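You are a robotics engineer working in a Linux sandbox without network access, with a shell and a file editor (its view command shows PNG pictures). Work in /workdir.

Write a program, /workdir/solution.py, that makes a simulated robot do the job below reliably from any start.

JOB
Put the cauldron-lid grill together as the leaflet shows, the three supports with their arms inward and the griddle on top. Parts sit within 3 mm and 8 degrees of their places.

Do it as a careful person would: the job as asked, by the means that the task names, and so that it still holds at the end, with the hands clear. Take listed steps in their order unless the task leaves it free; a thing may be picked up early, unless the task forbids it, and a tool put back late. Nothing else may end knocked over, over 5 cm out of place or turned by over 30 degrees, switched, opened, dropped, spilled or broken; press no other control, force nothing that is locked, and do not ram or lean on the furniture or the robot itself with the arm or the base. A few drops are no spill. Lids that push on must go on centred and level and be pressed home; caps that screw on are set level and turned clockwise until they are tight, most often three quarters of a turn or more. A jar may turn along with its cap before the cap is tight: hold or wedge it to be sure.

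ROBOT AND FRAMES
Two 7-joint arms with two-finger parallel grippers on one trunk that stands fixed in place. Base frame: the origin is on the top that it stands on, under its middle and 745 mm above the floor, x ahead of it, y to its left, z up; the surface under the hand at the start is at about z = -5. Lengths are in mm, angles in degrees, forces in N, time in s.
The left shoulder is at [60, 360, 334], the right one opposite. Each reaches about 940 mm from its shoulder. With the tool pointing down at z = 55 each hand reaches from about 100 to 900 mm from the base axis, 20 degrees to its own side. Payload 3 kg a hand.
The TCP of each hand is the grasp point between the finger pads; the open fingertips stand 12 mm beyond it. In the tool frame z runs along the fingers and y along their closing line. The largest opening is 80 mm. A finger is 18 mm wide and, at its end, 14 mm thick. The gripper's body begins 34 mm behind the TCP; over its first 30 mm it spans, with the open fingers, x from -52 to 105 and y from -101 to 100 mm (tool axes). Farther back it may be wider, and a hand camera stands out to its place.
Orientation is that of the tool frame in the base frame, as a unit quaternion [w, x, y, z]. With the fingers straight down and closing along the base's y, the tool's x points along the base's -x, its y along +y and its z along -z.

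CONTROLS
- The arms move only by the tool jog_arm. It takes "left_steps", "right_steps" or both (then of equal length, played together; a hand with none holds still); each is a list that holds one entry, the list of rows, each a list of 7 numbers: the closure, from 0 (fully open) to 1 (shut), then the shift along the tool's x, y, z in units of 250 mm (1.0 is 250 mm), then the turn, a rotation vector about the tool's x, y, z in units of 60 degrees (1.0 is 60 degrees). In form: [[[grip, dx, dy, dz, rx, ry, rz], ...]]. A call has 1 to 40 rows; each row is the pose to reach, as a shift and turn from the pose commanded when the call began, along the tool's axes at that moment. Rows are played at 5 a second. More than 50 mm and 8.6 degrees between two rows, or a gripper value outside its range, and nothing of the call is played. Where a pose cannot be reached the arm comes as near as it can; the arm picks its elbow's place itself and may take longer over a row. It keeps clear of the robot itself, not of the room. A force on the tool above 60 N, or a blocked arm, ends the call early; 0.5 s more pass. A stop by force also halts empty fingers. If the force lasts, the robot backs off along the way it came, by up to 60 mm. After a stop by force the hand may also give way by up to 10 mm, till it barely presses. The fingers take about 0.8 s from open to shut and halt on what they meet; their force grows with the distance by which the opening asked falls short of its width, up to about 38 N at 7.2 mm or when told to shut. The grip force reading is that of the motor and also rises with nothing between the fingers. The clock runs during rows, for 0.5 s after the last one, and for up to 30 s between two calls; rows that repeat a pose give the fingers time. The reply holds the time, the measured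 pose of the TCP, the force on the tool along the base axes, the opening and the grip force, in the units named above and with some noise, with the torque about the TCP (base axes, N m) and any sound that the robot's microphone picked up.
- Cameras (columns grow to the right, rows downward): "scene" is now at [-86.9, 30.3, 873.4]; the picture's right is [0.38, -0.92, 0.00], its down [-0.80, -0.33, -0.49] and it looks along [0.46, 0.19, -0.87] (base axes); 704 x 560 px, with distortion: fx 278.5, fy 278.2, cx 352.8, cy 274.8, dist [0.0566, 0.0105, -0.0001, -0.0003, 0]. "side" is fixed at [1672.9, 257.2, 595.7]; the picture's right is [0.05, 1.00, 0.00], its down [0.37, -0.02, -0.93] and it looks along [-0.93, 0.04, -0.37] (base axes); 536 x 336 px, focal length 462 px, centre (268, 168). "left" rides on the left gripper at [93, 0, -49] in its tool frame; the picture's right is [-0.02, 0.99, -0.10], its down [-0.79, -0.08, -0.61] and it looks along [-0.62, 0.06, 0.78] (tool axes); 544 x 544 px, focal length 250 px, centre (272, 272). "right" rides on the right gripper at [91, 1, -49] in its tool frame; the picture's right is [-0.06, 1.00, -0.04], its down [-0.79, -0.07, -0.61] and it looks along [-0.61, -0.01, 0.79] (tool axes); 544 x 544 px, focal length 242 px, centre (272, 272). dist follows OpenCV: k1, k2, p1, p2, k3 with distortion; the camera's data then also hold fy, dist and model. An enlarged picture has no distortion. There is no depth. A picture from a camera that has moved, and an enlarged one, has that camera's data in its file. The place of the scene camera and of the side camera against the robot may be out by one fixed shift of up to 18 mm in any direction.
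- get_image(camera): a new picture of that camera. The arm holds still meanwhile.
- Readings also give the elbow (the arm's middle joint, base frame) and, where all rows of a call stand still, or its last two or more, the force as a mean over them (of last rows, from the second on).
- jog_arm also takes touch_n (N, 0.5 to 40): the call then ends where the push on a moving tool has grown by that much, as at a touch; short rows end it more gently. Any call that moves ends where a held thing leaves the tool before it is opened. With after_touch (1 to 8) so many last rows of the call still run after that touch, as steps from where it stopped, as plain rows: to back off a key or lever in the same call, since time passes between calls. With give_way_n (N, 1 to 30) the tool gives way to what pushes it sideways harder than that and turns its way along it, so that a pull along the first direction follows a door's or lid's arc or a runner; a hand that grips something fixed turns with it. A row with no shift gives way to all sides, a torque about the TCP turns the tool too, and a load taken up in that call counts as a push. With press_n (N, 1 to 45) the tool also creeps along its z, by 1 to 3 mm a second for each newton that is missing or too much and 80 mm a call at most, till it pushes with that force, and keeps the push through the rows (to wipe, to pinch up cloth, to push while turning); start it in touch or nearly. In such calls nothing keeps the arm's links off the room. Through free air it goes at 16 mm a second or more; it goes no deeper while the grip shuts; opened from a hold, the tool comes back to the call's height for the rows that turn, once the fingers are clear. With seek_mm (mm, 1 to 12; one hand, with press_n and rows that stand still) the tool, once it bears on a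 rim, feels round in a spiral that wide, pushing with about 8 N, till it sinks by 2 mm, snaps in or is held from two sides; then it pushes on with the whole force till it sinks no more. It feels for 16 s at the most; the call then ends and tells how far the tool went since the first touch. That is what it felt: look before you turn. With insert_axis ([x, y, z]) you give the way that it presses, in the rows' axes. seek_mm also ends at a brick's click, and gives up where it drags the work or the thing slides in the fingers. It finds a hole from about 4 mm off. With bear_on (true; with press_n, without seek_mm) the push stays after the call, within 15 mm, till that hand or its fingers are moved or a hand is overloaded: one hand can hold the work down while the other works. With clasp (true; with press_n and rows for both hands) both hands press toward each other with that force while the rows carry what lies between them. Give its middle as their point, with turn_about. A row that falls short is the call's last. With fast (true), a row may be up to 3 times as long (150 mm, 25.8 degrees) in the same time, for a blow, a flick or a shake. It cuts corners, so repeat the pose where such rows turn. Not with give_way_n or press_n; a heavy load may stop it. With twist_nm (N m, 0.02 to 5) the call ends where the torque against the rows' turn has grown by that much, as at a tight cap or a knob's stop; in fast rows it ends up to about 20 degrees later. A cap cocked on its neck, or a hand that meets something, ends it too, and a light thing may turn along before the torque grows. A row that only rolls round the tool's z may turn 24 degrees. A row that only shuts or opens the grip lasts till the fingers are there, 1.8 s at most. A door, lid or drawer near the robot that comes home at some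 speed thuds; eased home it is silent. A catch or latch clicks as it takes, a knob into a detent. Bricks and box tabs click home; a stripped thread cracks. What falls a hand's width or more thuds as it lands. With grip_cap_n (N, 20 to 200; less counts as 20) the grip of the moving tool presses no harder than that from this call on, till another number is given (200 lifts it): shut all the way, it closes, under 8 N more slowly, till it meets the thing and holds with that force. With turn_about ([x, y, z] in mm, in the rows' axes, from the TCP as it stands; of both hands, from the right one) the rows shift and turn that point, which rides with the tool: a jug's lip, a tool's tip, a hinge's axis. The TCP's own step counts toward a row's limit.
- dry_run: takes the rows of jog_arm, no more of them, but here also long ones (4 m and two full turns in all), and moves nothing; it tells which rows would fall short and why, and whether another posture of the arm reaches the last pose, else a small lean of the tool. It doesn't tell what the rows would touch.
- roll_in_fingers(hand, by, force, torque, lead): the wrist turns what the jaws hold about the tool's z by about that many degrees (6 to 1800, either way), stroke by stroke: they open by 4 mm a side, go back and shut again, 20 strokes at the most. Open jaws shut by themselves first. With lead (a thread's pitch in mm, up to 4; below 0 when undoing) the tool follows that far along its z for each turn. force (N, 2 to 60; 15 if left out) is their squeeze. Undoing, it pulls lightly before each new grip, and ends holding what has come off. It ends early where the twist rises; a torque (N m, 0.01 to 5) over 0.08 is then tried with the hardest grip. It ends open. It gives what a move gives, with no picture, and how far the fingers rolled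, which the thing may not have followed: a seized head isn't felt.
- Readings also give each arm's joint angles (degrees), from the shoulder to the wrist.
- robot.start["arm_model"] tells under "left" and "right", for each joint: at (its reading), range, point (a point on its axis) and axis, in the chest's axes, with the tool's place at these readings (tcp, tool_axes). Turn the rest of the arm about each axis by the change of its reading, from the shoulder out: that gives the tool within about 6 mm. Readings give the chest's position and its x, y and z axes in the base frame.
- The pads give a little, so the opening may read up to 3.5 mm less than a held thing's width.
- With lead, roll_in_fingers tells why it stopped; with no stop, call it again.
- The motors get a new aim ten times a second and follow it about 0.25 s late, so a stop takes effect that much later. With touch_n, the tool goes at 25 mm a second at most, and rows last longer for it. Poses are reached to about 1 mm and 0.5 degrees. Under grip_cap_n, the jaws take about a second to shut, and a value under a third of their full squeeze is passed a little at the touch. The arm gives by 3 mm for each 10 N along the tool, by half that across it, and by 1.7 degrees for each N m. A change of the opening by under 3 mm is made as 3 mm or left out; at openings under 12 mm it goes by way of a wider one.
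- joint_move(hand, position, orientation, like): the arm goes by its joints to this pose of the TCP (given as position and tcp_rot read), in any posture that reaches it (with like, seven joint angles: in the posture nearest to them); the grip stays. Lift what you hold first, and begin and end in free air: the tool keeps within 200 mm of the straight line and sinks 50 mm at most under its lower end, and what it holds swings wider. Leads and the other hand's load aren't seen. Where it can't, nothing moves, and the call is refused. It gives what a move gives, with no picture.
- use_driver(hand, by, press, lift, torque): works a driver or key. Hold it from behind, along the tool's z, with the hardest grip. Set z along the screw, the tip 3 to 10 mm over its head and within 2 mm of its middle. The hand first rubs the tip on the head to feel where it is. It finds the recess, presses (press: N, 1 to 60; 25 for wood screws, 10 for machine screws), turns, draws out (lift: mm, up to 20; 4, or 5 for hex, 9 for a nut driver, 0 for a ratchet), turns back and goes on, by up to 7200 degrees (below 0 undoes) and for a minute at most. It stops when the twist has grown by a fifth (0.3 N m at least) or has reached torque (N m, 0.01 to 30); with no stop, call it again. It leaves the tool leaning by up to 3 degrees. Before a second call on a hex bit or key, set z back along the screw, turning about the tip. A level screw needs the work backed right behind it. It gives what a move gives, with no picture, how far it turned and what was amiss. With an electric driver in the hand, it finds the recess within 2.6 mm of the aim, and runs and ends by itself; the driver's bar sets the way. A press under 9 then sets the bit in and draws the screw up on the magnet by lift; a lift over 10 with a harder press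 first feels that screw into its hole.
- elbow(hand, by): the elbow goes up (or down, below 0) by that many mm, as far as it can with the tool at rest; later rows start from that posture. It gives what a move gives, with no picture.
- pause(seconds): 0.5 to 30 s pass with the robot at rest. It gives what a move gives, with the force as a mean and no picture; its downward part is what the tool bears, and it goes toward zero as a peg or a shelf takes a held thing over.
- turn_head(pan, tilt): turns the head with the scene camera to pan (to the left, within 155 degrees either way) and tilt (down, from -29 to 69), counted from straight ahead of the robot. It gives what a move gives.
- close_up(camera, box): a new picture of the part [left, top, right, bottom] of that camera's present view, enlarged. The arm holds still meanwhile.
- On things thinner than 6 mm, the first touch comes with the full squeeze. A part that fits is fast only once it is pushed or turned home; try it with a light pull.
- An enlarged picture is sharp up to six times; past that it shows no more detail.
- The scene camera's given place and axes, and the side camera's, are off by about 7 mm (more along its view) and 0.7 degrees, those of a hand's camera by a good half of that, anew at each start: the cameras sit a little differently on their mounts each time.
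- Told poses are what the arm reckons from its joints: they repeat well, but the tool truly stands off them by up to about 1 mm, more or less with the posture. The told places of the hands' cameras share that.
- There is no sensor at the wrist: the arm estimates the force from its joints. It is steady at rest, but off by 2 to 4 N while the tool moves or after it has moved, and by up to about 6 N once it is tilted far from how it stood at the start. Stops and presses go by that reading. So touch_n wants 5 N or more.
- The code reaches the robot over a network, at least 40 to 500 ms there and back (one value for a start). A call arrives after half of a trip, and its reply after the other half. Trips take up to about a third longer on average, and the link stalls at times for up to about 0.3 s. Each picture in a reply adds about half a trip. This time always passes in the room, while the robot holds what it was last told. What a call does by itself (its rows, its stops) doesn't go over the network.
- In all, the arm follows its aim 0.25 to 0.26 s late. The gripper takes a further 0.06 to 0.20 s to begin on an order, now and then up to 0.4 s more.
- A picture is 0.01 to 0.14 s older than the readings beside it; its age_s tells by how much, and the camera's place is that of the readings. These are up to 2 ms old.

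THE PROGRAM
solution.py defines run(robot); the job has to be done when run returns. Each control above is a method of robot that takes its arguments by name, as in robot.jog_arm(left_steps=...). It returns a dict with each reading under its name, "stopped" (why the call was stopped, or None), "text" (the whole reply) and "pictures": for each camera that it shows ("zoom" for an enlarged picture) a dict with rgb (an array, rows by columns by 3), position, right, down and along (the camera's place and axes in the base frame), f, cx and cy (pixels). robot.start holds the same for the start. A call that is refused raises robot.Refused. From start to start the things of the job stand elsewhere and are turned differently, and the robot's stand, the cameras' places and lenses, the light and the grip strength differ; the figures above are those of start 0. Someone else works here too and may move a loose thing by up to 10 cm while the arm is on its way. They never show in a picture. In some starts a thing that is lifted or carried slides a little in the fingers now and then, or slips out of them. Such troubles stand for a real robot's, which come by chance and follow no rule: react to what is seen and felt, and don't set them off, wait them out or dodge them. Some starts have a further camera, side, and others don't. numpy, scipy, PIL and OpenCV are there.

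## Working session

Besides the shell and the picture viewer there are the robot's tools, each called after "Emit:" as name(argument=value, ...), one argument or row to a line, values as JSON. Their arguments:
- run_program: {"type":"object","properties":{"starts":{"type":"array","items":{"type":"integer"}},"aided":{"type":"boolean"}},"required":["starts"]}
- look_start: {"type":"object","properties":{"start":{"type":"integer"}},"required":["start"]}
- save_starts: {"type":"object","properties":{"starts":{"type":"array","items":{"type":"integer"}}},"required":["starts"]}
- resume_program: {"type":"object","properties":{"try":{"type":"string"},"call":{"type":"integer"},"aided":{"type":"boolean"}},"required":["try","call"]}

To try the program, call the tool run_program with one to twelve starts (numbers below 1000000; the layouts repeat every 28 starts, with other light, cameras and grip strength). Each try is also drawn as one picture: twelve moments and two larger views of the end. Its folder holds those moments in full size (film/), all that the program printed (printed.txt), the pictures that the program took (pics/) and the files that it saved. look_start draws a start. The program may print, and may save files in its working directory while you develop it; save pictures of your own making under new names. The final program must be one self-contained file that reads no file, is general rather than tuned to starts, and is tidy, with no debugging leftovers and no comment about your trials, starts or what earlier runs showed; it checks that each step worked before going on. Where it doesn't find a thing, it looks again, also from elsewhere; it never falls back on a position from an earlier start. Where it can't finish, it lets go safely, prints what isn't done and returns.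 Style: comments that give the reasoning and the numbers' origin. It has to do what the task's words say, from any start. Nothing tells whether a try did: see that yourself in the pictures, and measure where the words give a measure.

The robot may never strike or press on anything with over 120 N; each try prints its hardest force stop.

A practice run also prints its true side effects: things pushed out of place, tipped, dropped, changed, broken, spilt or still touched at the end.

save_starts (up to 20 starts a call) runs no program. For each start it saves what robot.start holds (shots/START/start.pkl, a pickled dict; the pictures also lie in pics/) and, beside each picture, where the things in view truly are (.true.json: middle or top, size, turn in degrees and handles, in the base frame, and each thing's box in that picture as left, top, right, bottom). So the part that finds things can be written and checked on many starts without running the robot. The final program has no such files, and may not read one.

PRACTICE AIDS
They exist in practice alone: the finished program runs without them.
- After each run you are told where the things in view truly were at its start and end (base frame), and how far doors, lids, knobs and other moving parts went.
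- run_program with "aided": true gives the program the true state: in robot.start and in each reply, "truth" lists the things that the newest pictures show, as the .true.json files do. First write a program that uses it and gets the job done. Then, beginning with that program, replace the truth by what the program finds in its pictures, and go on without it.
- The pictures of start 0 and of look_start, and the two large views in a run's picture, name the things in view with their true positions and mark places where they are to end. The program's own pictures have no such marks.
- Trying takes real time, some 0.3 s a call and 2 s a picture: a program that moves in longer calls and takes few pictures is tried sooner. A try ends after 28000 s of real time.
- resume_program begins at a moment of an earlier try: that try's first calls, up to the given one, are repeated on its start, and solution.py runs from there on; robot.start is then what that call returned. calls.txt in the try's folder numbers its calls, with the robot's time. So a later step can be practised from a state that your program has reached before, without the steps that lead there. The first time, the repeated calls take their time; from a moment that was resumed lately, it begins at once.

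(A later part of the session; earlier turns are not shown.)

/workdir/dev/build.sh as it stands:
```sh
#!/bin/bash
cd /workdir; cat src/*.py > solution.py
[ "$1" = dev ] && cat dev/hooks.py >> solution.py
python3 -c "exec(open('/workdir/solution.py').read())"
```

```bash
cd /workdir && dev/build.sh && wc -l solution.py && awk 'length>120{print FILENAME": "FNR": "length}' solution.py && sed -n 1,400p solution.py
```

```text
1771 solution.py
"""Puts the cauldron-lid grill together in the leaflet's order: drip pan, burner head,
flame ring, burner cap, three supports with their arms inward, griddle.

Everything is found by fitting the edges of solid models to pictures. The scene camera gives
rough places. The pins and sockets leave about half a millimetre of play, so each hand's camera
is first calibrated on the grill's body. Then each part in turn is
  - measured from two sides,
  - taken with a grasp that is in reach and free both where it lies and where it goes,
  - measured again in the fingers, where it may have slid,
  - lowered by feel onto its pin or into its socket, and
  - looked at once more to see that it sits right.
A part that has been moved or has fallen is sought anew and taken again. If it has landed on
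its side or upside down, one hand passes it to the other, which takes it the right way up.
"""

import contextlib
import functools
import heapq
import itertools
import math
from dataclasses import dataclass, replace

import cv2
import numpy as np
from scipy.optimize import least_squares
from scipy.spatial import ConvexHull
from scipy.spatial.transform import Rotation

# ------------------------------------------------------------------ frames
# Poses are 4 x 4 matrices; lengths are in mm and angles in degrees.

UP = np.array([0.0, 0.0, 1.0])
norm = np.linalg.norm
inv = np.linalg.inv


def unit(v):
    v = np.asarray(v, float)
    return v / np.maximum(norm(v, axis=-1, keepdims=True), 1e-9)


def turn_matrix(v):
    return Rotation.from_rotvec(np.asarray(v, float), degrees=True).as_matrix()


def turn_vector(m):
    return Rotation.from_matrix(m[..., :3, :3]).as_rotvec(degrees=True)


def pose(at=(0, 0, 0), turn=(0, 0, 0)):
    """A pose from a place and a rotation vector or matrix."""
    m = np.eye(4)
    m[:3, :3] = turn[:3, :3] if np.ndim(turn) == 2 else turn_matrix(turn)
    m[:3, 3] = at
    return m


def spin(angle):
    return pose(turn=[0, 0, angle])


def apply(m, points):
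    return np.asarray(points) @ m[:3, :3].T + m[:3, 3]


def moved(m, shift=(0, 0, 0), turn=(0, 0, 0)):
    """The pose shifted, and turned about its own origin, along the outer frame's axes."""
    return pose(m[:3, 3] + shift, turn_matrix(turn) @ m[:3, :3])


def heading(v):
    return np.degrees(np.arctan2(v[1], v[0]))


def angle_between(a, b):
    return np.degrees(np.arccos(np.clip(unit(a) @ unit(b), -1, 1)))


def spread(a, b, step):
    """Points about a step apart between a and b, clear of both ends."""
    a, b = np.asarray(a, float), np.asarray(b, float)
    n = max(1, round(norm(b - a) / step))
    return a + np.outer((np.arange(n) + 0.5) / n, b - a)


# ------------------------------------------------------------------ solids
# Each solid tells its edges as seen from an eye (points and their directions),
# which points it hides from that eye, and how far points are from its surface.

class Lathe:
    """A closed profile of (radius, height) corners, turned about z."""

    def __init__(self, profile, creases):
        self.a = np.array(profile, float)
        self.b = np.roll(self.a, -1, 0)
        self.creases = creases  # the corners that show as circles
        self.shows = True

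    @functools.cache
    def circles(self, step):
        found = []
        for r, z in self.a[list(self.creases)]:
            t = np.linspace(0, 2 * np.pi, int(np.clip(2 * np.pi * r / step, 16, 160)), False)
            c, s = np.cos(t), np.sin(t)
            found.append(np.c_[r * c, r * s, z + 0 * t, -s, c, 0 * t])
        return np.vstack(found)

    def edges(self, eye, step):
        found = [self.circles(step)]
        away = np.hypot(*eye[:2])
        for (r, z0), (r1, z1) in zip(self.a, self.b):
            if r == r1 and z1 > z0 + 3 and r < away:  # an outer wall has two outlines
                for side in (-1, 1):
                    t = np.arctan2(eye[1], eye[0]) + side * np.arccos(r / away)
                    x, y = r * np.cos(t), r * np.sin(t)
                    found.append(spread([x, y, z0, *UP], [x, y, z1, *UP], step))
        return np.vstack(found)

    def hides(self, eye, points):
        ray = unit(eye - points)
        rise = np.where(abs(ray[:, 2:]) < 1e-4, 1e-4, ray[:, 2:])
        (r, z), (dr, dz) = self.a.T, (self.b - self.a).T
        # The ray meets a profile side at the fraction u of it: a quadratic in u.
        t0, dt = (z - points[:, 2:]) / rise, dz / rise
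        x, y = points[:, :1] + t0 * ray[:, :1], points[:, 1:2] + t0 * ray[:, 1:2]
        dx, dy = dt * ray[:, :1], dt * ray[:, 1:2]
        a, b, c = dx * dx + dy * dy - dr * dr + 1e-12, x * dx + y * dy - r * dr, x * x + y * y - r * r
        root = b * b - a * c
        hidden = np.zeros(len(points), bool)
        for sign in (-1, 1):
            u = (sign * np.sqrt(abs(root)) - b) / a
            hidden |= ((root > 0) & (u >= 0) & (u <= 1) & (t0 + u * dt > 0.4)).any(1)
        return hidden

    def distance(self, points):
        p = np.c_[np.hypot(points[:, 0], points[:, 1]), points[:, 2]][:, None] - self.a
        side = self.b - self.a
        u = np.clip((p * side).sum(2) / (side * side).sum(1), 0, 1)
        level = p[..., 1] / (side[:, 1] + 1e-9)
        inside = ((level >= 0) & (level < 1) & (level * side[:, 0] > p[..., 0])).sum(1) % 2
        return norm(p - u[..., None] * side, axis=2).min(1) * (1 - 2 * inside)


class Block:
    """A convex outline of (x, z) corners with a width along y, put at a pose."""

    def __init__(self, outline, width, at=np.eye(4), shows=True):
        near, far = (apply(at, [(x, y, z) for x, z in outline]) for y in (-width / 2, width / 2))
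        self.lines = [*zip(near, np.roll(near, 1, 0)), *zip(far, np.roll(far, 1, 0)), *zip(near, far)]
        self.shows = shows
        self.faces = np.unique(ConvexHull(np.vstack([near, far])).equations.round(6), axis=0)

    def edges(self, eye, step):
        return line_edges(self, step)

    def hides(self, eye, points):
        out = points @ self.faces[:, :3].T + self.faces[:, 3] + 0.03
        rate = unit(eye - points) @ self.faces[:, :3].T + 1e-9
        t = -out / rate
        return np.where(rate < 0, t, 0).max(1) < np.where(rate > 0, t, 1e9).min(1)

    def distance(self, points):
        out = points @ self.faces[:, :3].T + self.faces[:, 3]
        return out.max(1)


class Cover:
    """A shape at a pose that hides edges but shows none itself."""

    def __init__(self, shape, at):
        self.shape, self.back, self.shows = shape, inv(at), False

    def hides(self, eye, points):
        return self.shape.hides(apply(self.back, eye), apply(self.back, points))


def box(x0, x1, z0, z1):
    return [(x0, z0), (x1, z0), (x1, z1), (x0, z1)]


@functools.cache
def line_edges(owner, step):
    found = [spread([*a, *unit(b - a)], [*b, *unit(b - a)], max(step, norm(b - a) / 40))
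             for a, b in owner.lines]
    return np.vstack([np.zeros((0, 6)), *found])


class Shape:
    """Solids, and further straight lines that show on them, all at one scale."""

    def __init__(self, solids, lines=(), scale=1.0):
        self.solids, self.lines, self.scale = solids, lines, scale

    @functools.lru_cache(maxsize=64)
    def scaled(self, scale):
        return Shape(self.solids, self.lines, scale)

    def edges(self, eye, step):
        found = np.vstack([line_edges(self, step),
                           *(s.edges(eye / self.scale, step) for s in self.solids if s.shows)])
        found[:, :3] *= self.scale
        return found

    def points(self):
        """Points along all edges, for telling extent and collisions."""
        return self.scale * np.vstack([s.edges(np.array([1e4, 0, 0]), 6.0) for s in self.solids])[:, :3]

    def hides(self, eye, points):
        return np.any([s.hides(eye / self.scale, points / self.scale) for s in self.solids], 0)

    def distance(self, points):
        return self.scale * np.min([s.distance(points / self.scale) for s in self.solids], 0)


def gap_between(shape, at, other, other_at):
    """About the least distance between two shapes; below 0 where they overlap."""
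    return min(shape.distance(apply(inv(at) @ other_at, other.points)).min(),
               other.distance(apply(inv(other_at) @ at, shape.points)).min())


# ------------------------------------------------------------------ the grill and the hand
# The figures are measured from close pictures, for a grill whose deck is 200 mm wide.
# Grills differ in size by one common factor, which the program measures first.
# Each part's origin is the middle of its foot; the body's is the middle of its deck.

def square(half, z, at=np.eye(4)):
    corners = apply(at, [(x, y, z) for x, y in box(-half, half, -half, half)])
    return list(zip(corners, np.roll(corners, 1, 0)))


TABLE_GUESS = -5.0  # good to 10 mm; enough to aim the first close pictures
DECK_HEIGHT = 50.0  # over the table
BOARD_HEIGHT = 10.0  # the boards that the parts are laid out on
BOARDS_REACH = 430.0  # from the body's middle to their far corners
SOCKETS = [spin(90 + 120 * i) @ pose([88, 0, 0]) for i in range(3)]  # x points outward
DECK = Shape([Block(box(-99.7, 99.7, -44.5, -2.6), 199.4, shows=False)],
             square(99.7, -2.6))  # its outline lies at the foot of a bevel
BODY = Shape(
    DECK.solids + [Block(box(-9.4, 9.4, 0, 15.8), 18.8, at) for at in SOCKETS]
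    + [Lathe([(0, 0), (13.9, 0), (13.9, 13.8), (12, 16), (7.9, 16), (7.9, 35.6), (6.8, 37), (0, 37)], range(1, 7))],
    DECK.lines + [line for at in SOCKETS for line in square(5.5, 15.8, at)])


# Loose colour tests on log(R, G, B). They only spare the search hopeless places.

def red(c):
    return c[..., 0] - c[..., 1] > 0.3


def brass(c):
    return c[..., 1] - c[..., 2] > 0.5


def grey(c):
    return (c[..., 1] - c[..., 2] < 0.45) & (c[..., 0] - c[..., 1] < 0.5)


def black(c):
    return grey(c) & (c.mean(-1) < np.log(105))


def pale(c):
    return grey(c) & (c.mean(-1) > np.log(100))


def around(radius, z):
    return [(radius, 0, z), (0, radius, z), (-radius, 0, z), (0, -radius, z)]


@dataclass(eq=False)
class Hold:
    """A way to take a part."""
    width: float  # between the fingers
    point: tuple  # where the pads' middles go
    ledge: float = 0  # the fingertips have to stay so far above the part's underside
    spins: tuple = tuple(range(0, 360, 15))  # the tool's turns about the part's axis
    sides: tuple = (0,)  # where it comes from: the part's top (0), a side (90, 270) or its foot (180)
    pitches: tuple = (0, 10, -10, 20, -20, 28, -28, 35, -35, 42, -42)  # its leans from there
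    rim: float = 0  # if given, the jaws close along the part's axis, so far out from it
    cost: float = 0  # for the planner, in degrees of the tool's lean


def by_faces(thickness):
    """For a disc that stands on its edge. 17 mm out, the fingertips stay clear of its pin or hole."""
    return Hold(thickness, (0, 0, thickness / 2), sides=(90, 270), pitches=(0,), rim=17, cost=20)


@dataclass(eq=False)
class Kind:
    name: str
    shape: Shape
    tint: object  # its colour test
    probes: list  # points inside it, where that colour has to show
    seat: float = 0  # the height of its foot over the deck, once it is in place
    lead: float = 0  # how far it goes down from meeting its pin or socket to its seat
    holds: tuple = ()


GRILL = Kind("grill body", BODY, red, [(x, y, -5) for x, y in box(-82, 82, -82, 82)])
PAN = Kind(  # too wide for the jaws, so it is taken by the collar round its hole
    "drip pan",
    Shape([Lathe([(14.6, 0), (72, 0), (72, 22), (68.9, 22), (68.9, 4), (17.9, 4), (17.9, 12), (14.6, 12)],
                 (0, 1, 2, 3, 6, 7))]),
    grey, around(44, 3), seat=0, lead=37, holds=(Hold(36, (0, 0, 8), ledge=4),))
HEAD = Kind(
    "burner head",
    Shape([Lathe([(0, 0), (26.9, 0), (26.9, 30.1), (6, 30.1), (6, 49.2), (0, 50)], range(1, 5))]),
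    grey, around(14, 29), seat=16, lead=21,
    holds=(Hold(54, (0, 0, 21)), Hold(54, (0, 0, 10), sides=(180,)), by_faces(30),
           # By its two edges, it has room for both hands' fingers side by side.
           Hold(54, (0, 0, 3), sides=(90, 270)), Hold(54, (0, 0, 30), cost=40)))
RING = Kind(
    "flame ring",
    Shape([Lathe([(6.5, 0), (27, 0), (27, 13), (6.5, 13)], range(4))]),
    brass, around(17, 12), seat=46.1, lead=20, holds=(Hold(54, (0, 0, 7)), by_faces(13)))
CAP = Kind(
    "burner cap",
    Shape([Lathe([(0, 0), (28.5, 0), (28.5, 11), (0, 13.2)], (1, 2))]),
    black, around(17, 6), seat=59.1, lead=7, holds=(Hold(57, (0, 0, 6), sides=(0, 180)), by_faces(12)))
ENDS = {  # a drum of this height looks alike either way up, but for the hole in its foot and the pin on its top
    HEAD: (30.1, Shape([Cover(HEAD.shape, np.eye(4)), Lathe([(0, 0), (8.4, 0), (0, 2)], (1,)),
                        Lathe([(0, 30.1), (6, 30.1), (6, 49.2), (0, 50)], (1, 2))])),
    CAP: (11.0, Shape([Cover(CAP.shape, np.eye(4)), Lathe([(0, 0), (6.5, 0), (0, 2)], (1,))]))}
SUPPORT = Kind(  # post, arm (along -x), lip and peg
    "lid support",
    Shape([Block(box(-7.1, 7.5, 20, 87.5), 12),
           Block([(-7.1, 87.5), (-36.5, 87.5), (-36.5, 81), (-7.1, 68)], 12),
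           Block([(7.5, 87.5), (7.5, 97.7), (2.6, 91.8), (2.6, 87.5)], 12),
           Block(box(-5, 5, 0.3, 20), 10)]),
    black, [(0, 0, 30), (0, 0, 55), (0, 0, 80), (-22, 0, 82)], seat=0, lead=16,
    holds=(Hold(12, (0, 0, 67.5), spins=(0, 180)),  # by its cheeks, as deep as the palm allows
           Hold(44, (-14.5, 0, 83), spins=(90, 270), cost=50),  # from its back to its arm's small tip
           *(Hold(width, (0, 0, z), spins=spins, sides=(90, 270), cost=30)  # by its post, if it lies flat
             for width, spins in ((12, (0, 180)), (14.6, (90, 270))) for z in (28, 40))))
PEGLESS = Shape(SUPPORT.shape.solids[:3])  # what shows of a support in its holder or socket
GRIDDLE = Kind(  # taken by its knob; it goes down between the supports' lips
    "griddle",
    Shape([Lathe([(0, 0), (89, 0), (89, 5.6), (70, 12.8), (50, 19.2), (30, 23), (10.6, 25.2),
                  (10.6, 36.5), (13.8, 36.5), (13.8, 51.4), (0, 52)], (1, 2, 3, 4, 9))]),
    black, around(58, 8), seat=87.5, lead=10.5, holds=(Hold(28, (0, 0, 43)),))

LEAFLET = Kind(  # a sloping card on a stand; its origin is the middle of its lower edge
    "leaflet",
    Shape([Block([(0, 0), (186, 0), (148, 256)], 405, shows=False)],
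          square(1, 0, pose([74, 0, 128], [0, -60, 0]) @ np.diag([148, 202.5, 1, 1]))),
    pale, [(0.578 * z, y, z) for z in (8, 70) for y in (-190, -70, 60, 190)])
LEAFLET_FOOT = Shape(LEAFLET.shape.solids, list(itertools.pairwise(  # its top is often out of sight
    np.array([[50, -202.5, 87], [0, -202.5, 0], [0, 202.5, 0], [50, 202.5, 87]]))))

# The leaflet's steps 2 to 7 (step 1 is the body itself).
STEPS = [PAN, HEAD, RING, CAP, SUPPORT, SUPPORT, SUPPORT, GRIDDLE]
WIDE = (PAN, GRIDDLE)  # in the hand, these hide the body from the hand's camera

# The hand in its tool frame, from the robot's data and from side views of it.
FINGERTIP = [(-10.5, -6.5), (10.5, -6.5), (10, 9), (6.5, 12), (-6.5, 12), (-10, 9)]
PAD_MIDDLE = 3.0  # beyond the TCP
PALM = Shape([Block([(-16, -34), (16, -34), (21, -42), (21, -110), (-21, -110), (-21, -42)], 203)])
HAND_REST = Shape([*PALM.solids,
                   Block(box(-53, -21, -82, -42), 38),  # the box at its back
                   Block([(21, -100), (21, -80), (92, -42), (106, -42), (118, -72), (95, -90)], 50),
                   Lathe([(0, -290), (46, -290), (46, -148), (90, -148), (90, -108), (0, -108)], (1, 3, 4))])
FOREARM_RADIUS = 62  # with 7 mm to spare
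MAST = Shape([Lathe([(0, 0), (50, 0), (50, 90), (0, 90)], (1, 2)),  # the scene camera's, facing ahead
              Block(box(-112, 70, 90, 118), 56),
              Block([(-28, 118), (12, 118), (-140, 800), (-180, 800)], 36)])
ARM_BASE = Shape([Lathe([(0, 0), (100, 0), (70, 140), (70, 230), (100, 280), (100, 410), (0, 410)], range(1, 6))])


@functools.lru_cache(maxsize=64)
def fingers(opening):
    shank = [(5, -6.5), (14.5, -6.5), (25, -22), (25, -34), (9, -34)]
    solids = []
    for side in (0, 180):
        solids += [Block(FINGERTIP, 13.5, spin(side) @ pose([0, opening / 2 + 6.75, 0])),
                   Block(shank, 22, spin(side + 90) @ pose([opening / 2, 0, 0]))]
    return Shape(solids)


# ------------------------------------------------------------------ fitting shapes to pictures

def log_colour(rgb):
    """Logarithms make contrast count alike in bright and dim light; 20 keeps black's grain down."""
    return np.log(rgb + 20)


def sample(image, pixels):
    return cv2.remap(image, pixels.astype(np.float32), None, cv2.INTER_LINEAR,
                     borderMode=cv2.BORDER_REPLICATE)


def balanced(directions, count):
    """Indices that pick all directions about equally often, so that a shape's short
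    sides count as much as its long ones and a mere long line is not taken for it."""
    skip = len(directions) // 60 + 1
    alike = np.maximum(directions @ directions[::skip].T, 0) ** 2
    weight = np.cumsum(1 / (2 + skip * (alike * alike).sum(1)))
    return np.searchsorted(weight, weight[-1] * (np.arange(count) + 0.5) / count)
```

```bash
cd /workdir && sed -n 400,820p solution.py
```

```text
class View:
    """A picture with its pinhole camera."""

    def __init__(self, rgb, camera, f, centre):
        self.rgb, self.camera, self.f, self.centre = rgb, camera, f, np.asarray(centre, float)
        self.size = np.array(rgb.shape[1::-1])
        self.image = cv2.GaussianBlur(rgb.astype(np.float32), (0, 0), 1.0)
        self.screens, self.fields = [], {}

    @classmethod
    def of(cls, picture):
        axes = np.array([picture["right"], picture["down"], picture["along"]]).T
        camera = pose(picture["position"], Rotation.from_matrix(axes).as_matrix())
        # The told centre counts from the picture's corner, arrays from a pixel's middle.
        return cls(picture["rgb"], camera, picture["f"], [picture["cx"] - 0.5, picture["cy"] - 0.5])

    def pixels(self, seen):
        return seen[..., :2] / np.maximum(seen[..., 2:], 1.0) * self.f + self.centre

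    def project(self, points):
        return self.pixels(apply(inv(self.camera), points))

    def per_mm(self, points):
        return self.f / max(np.median(apply(inv(self.camera), points)[..., 2]), 50)

    def contains(self, pixels):
        return ((pixels > 3) & (pixels < self.size - 4)).all(-1)

    def screen(self, obstacles):
        """Notes what may stand in the way, each (shape, pose), and the box of pixels that it fills."""
        for shape, at in obstacles:
            pixels = self.project(apply(at, shape.points))
            self.screens.append((Cover(shape, at), pixels.min(0) - 20, pixels.max(0) + 20))
        return self

    def shows(self, points):
        """Which points of the base frame lie in the picture with no screen before them."""
        pixels = self.project(points)
        free = self.contains(pixels)
        for cover, low, high in self.screens:
            behind = free & ((pixels > low) & (pixels < high)).all(1)
            if behind.any():
                free[behind] = ~cover.hides(self.camera[:3, 3], points[behind])
        return free

    def edges(self, shape, at, step, whole=False):
        """The shape's visible edge points, their pixels, and the edges' normals there."""
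        seen = inv(self.camera) @ at
        eye = inv(seen)[:3, 3]
        edges = shape.edges(eye, step)
        edges = edges[~shape.hides(eye, edges[:, :3])]
        edges = edges if whole else edges[self.shows(apply(at, edges[:, :3]))]
        pixels = self.pixels(apply(seen, edges[:, :3]))
        along = unit(self.pixels(apply(seen, edges[:, :3] + 0.1 * edges[:, 3:])) - pixels)
        return edges[:, :3], pixels, along[:, ::-1] * [1, -1]

    def outline(self, shape, at, width):
        """Pairs of points, that far (mm) inside and outside the shape's silhouette."""
        eye = apply(inv(at), self.camera[:3, 3])
        edges = shape.edges(eye, 4.0)
        rays = unit(edges[:, :3] - eye)
        pairs = edges[:, None, :3] + unit(np.cross(edges[:, 3:], rays))[:, None] * [[width], [-width]]
        inside = shape.hides(eye, (eye + 3 * (pairs - eye)).reshape(-1, 3)).reshape(-1, 2)
        pairs[inside[:, 1]] = pairs[inside[:, 1], ::-1]
        return pairs[inside.sum(1) == 1]

    def standout(self, inner, outer):
        """Near 1 where the inner pixels share a colour that the outer ones lack, else near 0."""
        inner, outer = (log_colour(sample(self.image, pixels)) for pixels in (inner, outer))
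        own = np.median(inner, 1, keepdims=True)
        return np.tanh((norm(outer - own, axis=2) - norm(inner - own, axis=2)) / 0.3).mean(1)

    def match(self, pixels, normals, band):
        """How far along its normal each point's edge lies, and how sure that is (0 to 1).

        Every step of colour within the band (px) votes, by its contrast and its nearness."""
        stride = max(1.0, band / 8)
        reach = np.ceil(2.5 * band / stride) + 6
        s = np.arange(-reach, reach + 1) * stride
        line = pixels[:, None] + s[:, None] * normals[:, None]
        along = (normals[:, ::-1] * [1, -1])[:, None]
        strips = [sample(self.image, line + d * along) for d in (-6, -4, -2, 0, 2, 4, 6)]
        colour = np.mean(strips, 0)
        slope = norm(colour[:, 3:-1] - colour[:, 1:-3], axis=2)
        before, peak, after = slope[:, :-2], slope[:, 1:-1], slope[:, 2:]
        top = (peak > before) & (peak >= after)
        at = s[3:-3] + stride * top * (after - before) / np.maximum(2 * (2 * peak - before - after), 1e-6)
        across = norm(log_colour(colour[:, 5:-1]) - log_colour(colour[:, 1:-5]), axis=2)
        oblique = norm(log_colour(strips[-1]) - log_colour(strips[0]), axis=2)[:, 3:-3]
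        grain = min(np.quantile(across, 0.2), 0.03)
        contrast = top * np.maximum(across - 0.4 * np.maximum(oblique - 3 * grain, 0) - grain, 0)
        vote = contrast ** 2 / (contrast ** 2 + (0.04 + 2 * grain) ** 2) * np.exp(-0.5 * (at / band) ** 2)
        share = (vote * contrast ** 0.25) ** 3 + 1e-12
        return (share * at).sum(1) / share.sum(1), vote.max(1)

    def field(self, blur):
        """Each pixel's edge direction as a doubled angle, of length near 1 on a clear edge."""
        blur = round(max(blur, 1.0) * 2) / 2
        if blur not in self.fields:
            field = np.zeros((*self.rgb.shape[:2], 3), np.float32)
            for channel in cv2.split(self.image):
                # A blurred step's slope, times 2.5 blurs, is the step's height.
                gy, gx = np.gradient(log_colour(cv2.GaussianBlur(channel, (0, 0), blur)) * 2.5 * math.hypot(blur, 1.5))
                field += np.dstack([gx * gx - gy * gy, 2 * gx * gy, gx * gx + gy * gy])
            field[[0, -1]] = field[:, [0, -1]] = 0
            self.fields[blur] = field[..., :2] / (field[..., 2:] + 0.1 ** 2)
        return self.fields[blur]


def search(view, shape, probes, tint, poses, reach, step):
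    """Slides each pose over the table, up to reach either way, till the shape's edges lie
    on edges of the picture. Returns (score, pose) of the best places, the best first."""
    ticks = np.arange(-round(reach / step), round(reach / step) + 1) * step
    grid = np.stack(np.meshgrid(ticks, ticks, 0.0), -1).reshape(-1, 3)
    shifts = (grid @ view.camera[:3, :3])[:, None]
    back, hits = inv(view.camera), []
    for at in poses:
        pixels = view.pixels(apply(back @ at, probes) + shifts)
        alive = np.arange(len(grid))
        if tint:
            alive = alive[(tint(log_colour(sample(view.image, pixels))) & view.contains(pixels)).mean(1) > 0.7]
        if not len(alive):
            continue
        typical = moved(at, grid[alive].mean(0))
        points, _, normals = view.edges(shape, typical, 4.0, whole=True)
        pairs = apply(back @ at, view.outline(shape, typical, step))
        if len(points) < 20 or len(pairs) < 8:
            continue
        seen = apply(back @ at, points)
        field = view.field(0.5 * step * view.per_mm(apply(at, points)))
        doubled = np.c_[normals[:, 0] ** 2 - normals[:, 1] ** 2, 2 * normals.prod(1)]
        outward = unit(pairs[:, 1] - pairs[:, 0])
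        for count in (16, 50, 200):  # a few points weed most places out
            some, ends = balanced(doubled, count), balanced(outward, count)
            score = (sample(field, view.pixels(seen[some] + shifts[alive])) * doubled[some]).sum(2).mean(1)
            score += 0.5 * view.standout(*(view.pixels(pairs[ends, i] + shifts[alive]) for i in (0, 1)))
            best = np.argsort(-score)[:max(len(alive) // 8, 30)]
            alive, score = alive[best], score[best]
        for _ in range(3):
            if len(alive):
                hits.append((float(score[0]), moved(at, grid[alive[0]])))
                apart = norm(grid[alive] - grid[alive[0]], axis=1) > 20
                alive, score = alive[apart], score[apart]
    return sorted(hits, key=lambda hit: -hit[0])


def fit(views, shape, place, doubt, widths):
    """Least-squares fit of a shape's edges to pictures.

    place(x) gives the shape's pose for the unknowns x, and doubt is how far each of them
    may be from zero. The band in which edges are sought narrows through widths (mm).
    Returns the share of edges found, and the pose."""
    doubt = np.asarray(doubt, float)
    x, found = np.zeros(len(doubt)), []
    for width in widths:
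        lhs, rhs, found = np.diag(doubt ** -2.0), -x / doubt ** 2, []
        at, nudged = place(x), [place(x + d) for d in np.diag(doubt * 1e-3)]
        for view in views:
            points, pixels, normals = view.edges(shape, at, 2.0)
            if len(points) < 8:
                continue
            band = max(width * view.per_mm(apply(at, points)), 1.0)
            offset, sure = view.match(pixels, normals, band)
            rates = np.array([((view.project(apply(m, points)) - pixels) * normals).sum(1)
                              for m in nudged]).T / (doubt * 1e-3)
            # Neighbouring points err together, so each counts for less than its band says.
            weight = sure / (2 * band) ** 2
            lhs += rates.T @ (rates * weight[:, None])
            rhs += rates.T @ (weight * offset)
            found.append(sure)
        x = x + np.linalg.solve(lhs, rhs)
    return float(np.concatenate(found).mean()) if found else 0.0, place(x)


# ------------------------------------------------------------------ finding things

NARROWING = (2.5, 2, 1.5, 1, 0.7, 0.5, 0.35)  # mm; from a search's step to the models' accuracy
SHIFT_ONLY = (1, 1, 1, 0.01, 0.01, 0.01)  # the doubt of a pose that may just be a millimetre out

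# A fit tells the share of a shape's edges that it finds. About a third of them lack the contrast
# to show, and stray edges pass for about a third, so the bar is set between the two.
FOUND = 0.45
# A likeness adds up to 0.5 to that share, for a colour that stands out. A faint one is worth
# a closer look, a fair one is acted on, and a clear one ends the search for a better.
FAINT, FAIR, CLEAR = 0.45, 0.65, 0.8


@dataclass(eq=False)
class Thing:
    kind: Kind
    at: np.ndarray
    scale: float
    found: float = 0  # how well the pictures bore it out
    tries: int = 0

    @property
    def shape(self):
        return self.kind.shape.scaled(self.scale)

    @property
    def upright(self):
        return angle_between(self.at[:3, 2], UP) < 18  # also with one side on a board

    @property
    def shown(self):
        return PEGLESS.scaled(self.scale) if self.kind is SUPPORT and self.upright else self.shape

    @property
    def points(self):
        return apply(self.at, self.shape.points)

    @property
    def place(self):
        return self.at[:3, 3]

    @property
    def middle(self):
        return self.points.mean(0)


def sized(at, scale):
    return at @ np.diag([scale, scale, scale, 1.0])


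def refine(views, shape, at, doubt, widths=NARROWING):
    """A fit of the pose's shift and turn along the base's axes."""
    return fit(views, shape, lambda x: moved(at, x[:3], x[3:]), doubt, widths)


def fit_held(view, shape, tool, held):
    """A fit of a held part. The pads fix it across them; along them it may slide and pivot."""
    return fit([view], shape, lambda x: tool @ pose(x[:3], x[3:]) @ held,
               [3, 0.5, 3, 0.5, 5, 0.5], (3, *NARROWING, 0.25))


def best_of(fits):
    return max(fits, key=lambda f: f[0], default=(0.0, None))


def varied(hits, each, total):
    """The best poses of a search, with only so many of them at any one spot."""
    taken = []
    for _, at in hits:
        if sum(norm((at - other)[:3, 3]) < 20 for other in taken) < each:
            taken.append(at)
        if len(taken) == total:
            break
    return taken


def find_body(view):
    """The body in an overview: first its square deck, then which way round its sockets stand."""
    def standing(x, y, yaw, scale):
        return sized(pose([x, y, TABLE_GUESS + DECK_HEIGHT * scale], [0, 0, yaw]), scale)

    scales, fits = np.arange(0.88, 1.15, 0.06), []  # sizes differ by some percent; the arms reach 900 mm
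    decks = search(view, DECK, GRILL.probes, red,
                   [standing(450, 0, yaw, scale) for scale in scales for yaw in range(0, 90, 5)], 450, 6)
    for _, deck in decks[:3]:
        poses = [standing(*deck[:2, 3], heading(deck[:, 0]) + quarter + turn, scale)
                 for scale in np.r_[scales, scales + 0.03] for quarter in (0, 90, 180, 270) for turn in (-2, 0, 2)]
        for _, at in search(view, BODY, GRILL.probes, red, poses, 24, 3)[:2]:
            first = np.r_[at[:2, 3], heading(at[:, 0]), norm(at[:, 0])]
            fits.append(fit([view], BODY, lambda x: standing(*first + x), [8, 8, 4, 0.05], (3, 2, 1.5, 1, 0.7)))
    found, at = best_of(fits)
    if found < 0.5:  # the deck alone, which fits any way round, is less than half of the edges
        return None
    scale = norm(at[:, 0])
    return Thing(GRILL, sized(at, 1 / scale), scale, found)


def find_again(view, body, shape, reach):
    """(share of edges found, pose) of the body, sought near where it was."""
    poses = [moved(body.at, UP * rise, UP * turn) for rise in (-24, -12, 0, 12, 24) for turn in range(-30, 31, 3)]
    hits = search(view, shape, body.scale * np.array(GRILL.probes), None, poses, reach, 4)
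    return best_of(refine([view], shape, at, [5, 5, 10, 0.5, 0.5, 3], (4, 3, 2, 1.5, 1, 0.7, 0.5))
                   for at in varied(hits, 3, 6))


def find_leaflet(view, middle, table):
    """The leaflet's stand, as an obstacle. It has a size of its own."""
    poses = [sized(pose([*middle[:2], table], [0, 0, yaw]) @ pose([300, 0, 0]), scale)
             for yaw in range(0, 360, 3) for scale in (0.96, 1.0, 1.04)]  # it faces the work
    found, at = best_of(
        fit([view], LEAFLET.shape, lambda x: sized(moved(at, [x[0], x[1], 0], UP * x[2]), 1 + x[3]),
            [10, 10, 3, 0.04], (6, 5, 4, 3, 2.5))
        for at in varied(search(view, LEAFLET_FOOT, LEAFLET.probes, pale, poses, 420, 10), 2, 16))
    if found < 0.58:  # more than the two sides that a table's or a board's corner can pass for
        return None
    scale = norm(at[:, 0])
    return Thing(LEAFLET, sized(at, 1 / scale), scale, found)


def laid_out(part):
    """The poses, over the table, in which someone would lay such a part out."""
    if part.kind is SUPPORT:  # it stands loosely in a holder, and its arm tips it by about 3 degrees
        return [pose(UP * BOARD_HEIGHT, UP * yaw) @ pose(turn=[0, -3, 0]) for yaw in range(0, 360, 12)]
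    return [pose(UP * BOARD_HEIGHT)]


def askew(part):
    """The other poses that it comes to rest in, also with one side on something."""
    if part.kind is SUPPORT:  # on either cheek, on its back, or on its peg and its arm's tip
        turns = [spin(yaw) @ pose(turn=[0, tilt + slope, 0]) @ spin(side) for yaw in range(0, 360, 10)
                 for side, tilt in ((90, 90), (270, 90), (0, 90), (180, 69)) for slope in (-14, 0, 14)]
    else:
        tilts = [(0, 360), (10, 60), (19, 30), (28, 24)]  # each with a step for the way that it tilts
        if part.kind not in WIDE:  # a small part may also lean on the body, or stand on its edge
            tilts += [(43, 20), (58, 18), (74, 18), (90, 18)]
        turns = [spin(yaw) @ pose(turn=[tilt, 0, 0]) for tilt, step in tilts for yaw in range(0, 360, step)]
    clouds = [apply(turn, part.shape.points) for turn in turns]
    return [moved(turn, [*-cloud[:, :2].mean(0), BOARD_HEIGHT / 3 - cloud[:, 2].min()])
            for turn, cloud in zip(turns, clouds)]


def sought(view, part, poses, reach):
    """The hits of a search for the part, but for those that lie behind something."""
    probes, shape = part.scale * np.array(part.kind.probes), replace(part, at=poses[0]).shown
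    hits = search(view, shape, probes, part.kind.tint, poses, reach, 5 if part.kind in WIDE else 3)
    return (hit for hit in hits if view.shows(apply(hit[1], probes)).any())


def guesses(view, part, resting, spots, reach, count):
    """Where, near the spots, the picture may show the part in one of its resting poses."""
    poses = [moved(at, spot) for at in resting(part) for spot in spots]
    return varied(sought(view, part, poses, reach), 2, count * (2 if part.kind is SUPPORT else 1))


def ranged(view, other, part, at):
    """Slides a guess along the line of sight to where the other picture bears it out."""
    ray = unit(replace(part, at=at).middle - view.camera[:3, 3])
    return next(sought(other, part, [moved(at, ray * d) for d in range(-48, 17, 4)], 3), (0, at))[1]


def likeness(view, shape, at):
    """How well the picture bears the shape out: 1 or more for a part in plain sight."""
    points, pixels, normals = view.edges(shape, at, 2.0)
    pairs = apply(at, view.outline(shape, at, 1.5))
    pairs = view.project(pairs[view.shows(pairs.mean(1))])
    if len(points) < 20 or len(pairs) < 8:
        return 0.0
    sure = view.match(pixels, normals, max(0.4 * view.per_mm(apply(at, points)), 1.0))[1]
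    some = balanced(np.c_[normals[:, 0] ** 2 - normals[:, 1] ** 2, 2 * normals.prod(1)], 400)
    pairs = pairs[balanced(unit(pairs[:, 1] - pairs[:, 0]), 200)]
    in_sight = view.shows(apply(at, shape.points)).mean()
    score = sure[some].mean() + 0.5 * view.standout(pairs[None, :, 0], pairs[None, :, 1])[0]
    return score * min(in_sight ** 0.25, 2 * in_sight)  # a sliver of it proves little


def judge(views, part, poses):
    """Fits each pose to all the pictures; returns a thing for each spot, the likeliest first."""
    things = []
    for at in poses:
        shape = replace(part, at=at).shown
        at = refine(views, shape, at, [5, 5, 3, 4, 4, 8])[1]
        things.append(replace(part, at=at, found=np.mean([likeness(view, shape, at) for view in views])))
    things.sort(key=lambda thing: -thing.found)
    return [thing for i, thing in enumerate(things)
            if all(norm(thing.middle - other.middle) > 20 for other in things[:i])]


def polish(views, thing):
    """Shakes a fit out of a near miss, in which some of its edges lie on their neighbours."""
    for _ in range(4):
        jolts = [pose(thing.middle + x[:3], x[3:]) @ pose(-thing.middle) for x in 4 * np.r_[np.eye(6), -np.eye(6)]]
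        best = judge(views, thing, [jolt @ thing.at for jolt in jolts])[0]
        if best.found < thing.found + 0.02:
            break
        thing = best
    return thing


def same_spot(views, thing, other):
    """Whether two sightings are of one and the same thing in the pictures."""
    middles = np.array([thing.middle, other.middle])
    return all(norm(np.subtract(*view.project(middles))) < 22 * view.per_mm(middles) for view in views)


def eased(views, thing):
    """Scores a sighting anew, with each picture allowed the millimetre by which the arm's pose may be out."""
    scores = [likeness(view, thing.shown, refine([view], thing.shown, thing.at, SHIFT_ONLY, NARROWING[2:])[1])
              for view in views]
    return replace(thing, found=max(thing.found, np.mean(scores)))


def right_way_up(views, thing):
    """Turns a sighting over if the marks on the part's ends say so. Without them, it isn't acted on."""
    if thing.kind not in ENDS:
        return thing
    height, marks = ENDS[thing.kind]
    poses = thing.at, thing.at @ pose(UP * height * thing.scale, [180, 0, 0])
    # Marks that are out of sight speak neither for a pose nor against it.
    found, at = best_of((refine(views, marks.scaled(thing.scale), at, SHIFT_ONLY, NARROWING[1:-1])[0] or FOUND, at)
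                        for at in poses)
    return replace(thing, at=at) if found > 0.3 else replace(thing, found=min(thing.found, FAIR))


def pinpoint(views, thing, seats, levels, reach, possible):
    """The likeliest possible sighting of the part in two pictures: as it is thought to be,
    in a seat, or lying within reach of that on one of the levels."""
    def likeliest(poses):
        seen = [one for one in judge(views, thing, poses) if one.found > 0.3 and possible(one)]
        return [right_way_up(views, eased(views, polish(views, one)))
                for one in seen[:2] if one.found > 0.7 * seen[0].found]

    spots = [[*(thing.place if thing.upright else thing.middle)[:2], level] for level in levels]
    seen = likeliest([thing.at, *seats,
                      *(at for view in views for at in guesses(view, thing, laid_out, spots[:1], reach, 3))])
    if not any(one.found > CLEAR for one in seen):
        seen += likeliest(ranged(view, other, thing, at) for view, other in itertools.permutations(views)
                          for at in guesses(view, thing, askew, spots, reach, 4))
    return max(seen, key=lambda one: one.found, default=replace(thing, found=0))


# ------------------------------------------------------------------ the arms

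class Setback(Exception):
    """A step did not work out; the job looks again and tries anew."""
```

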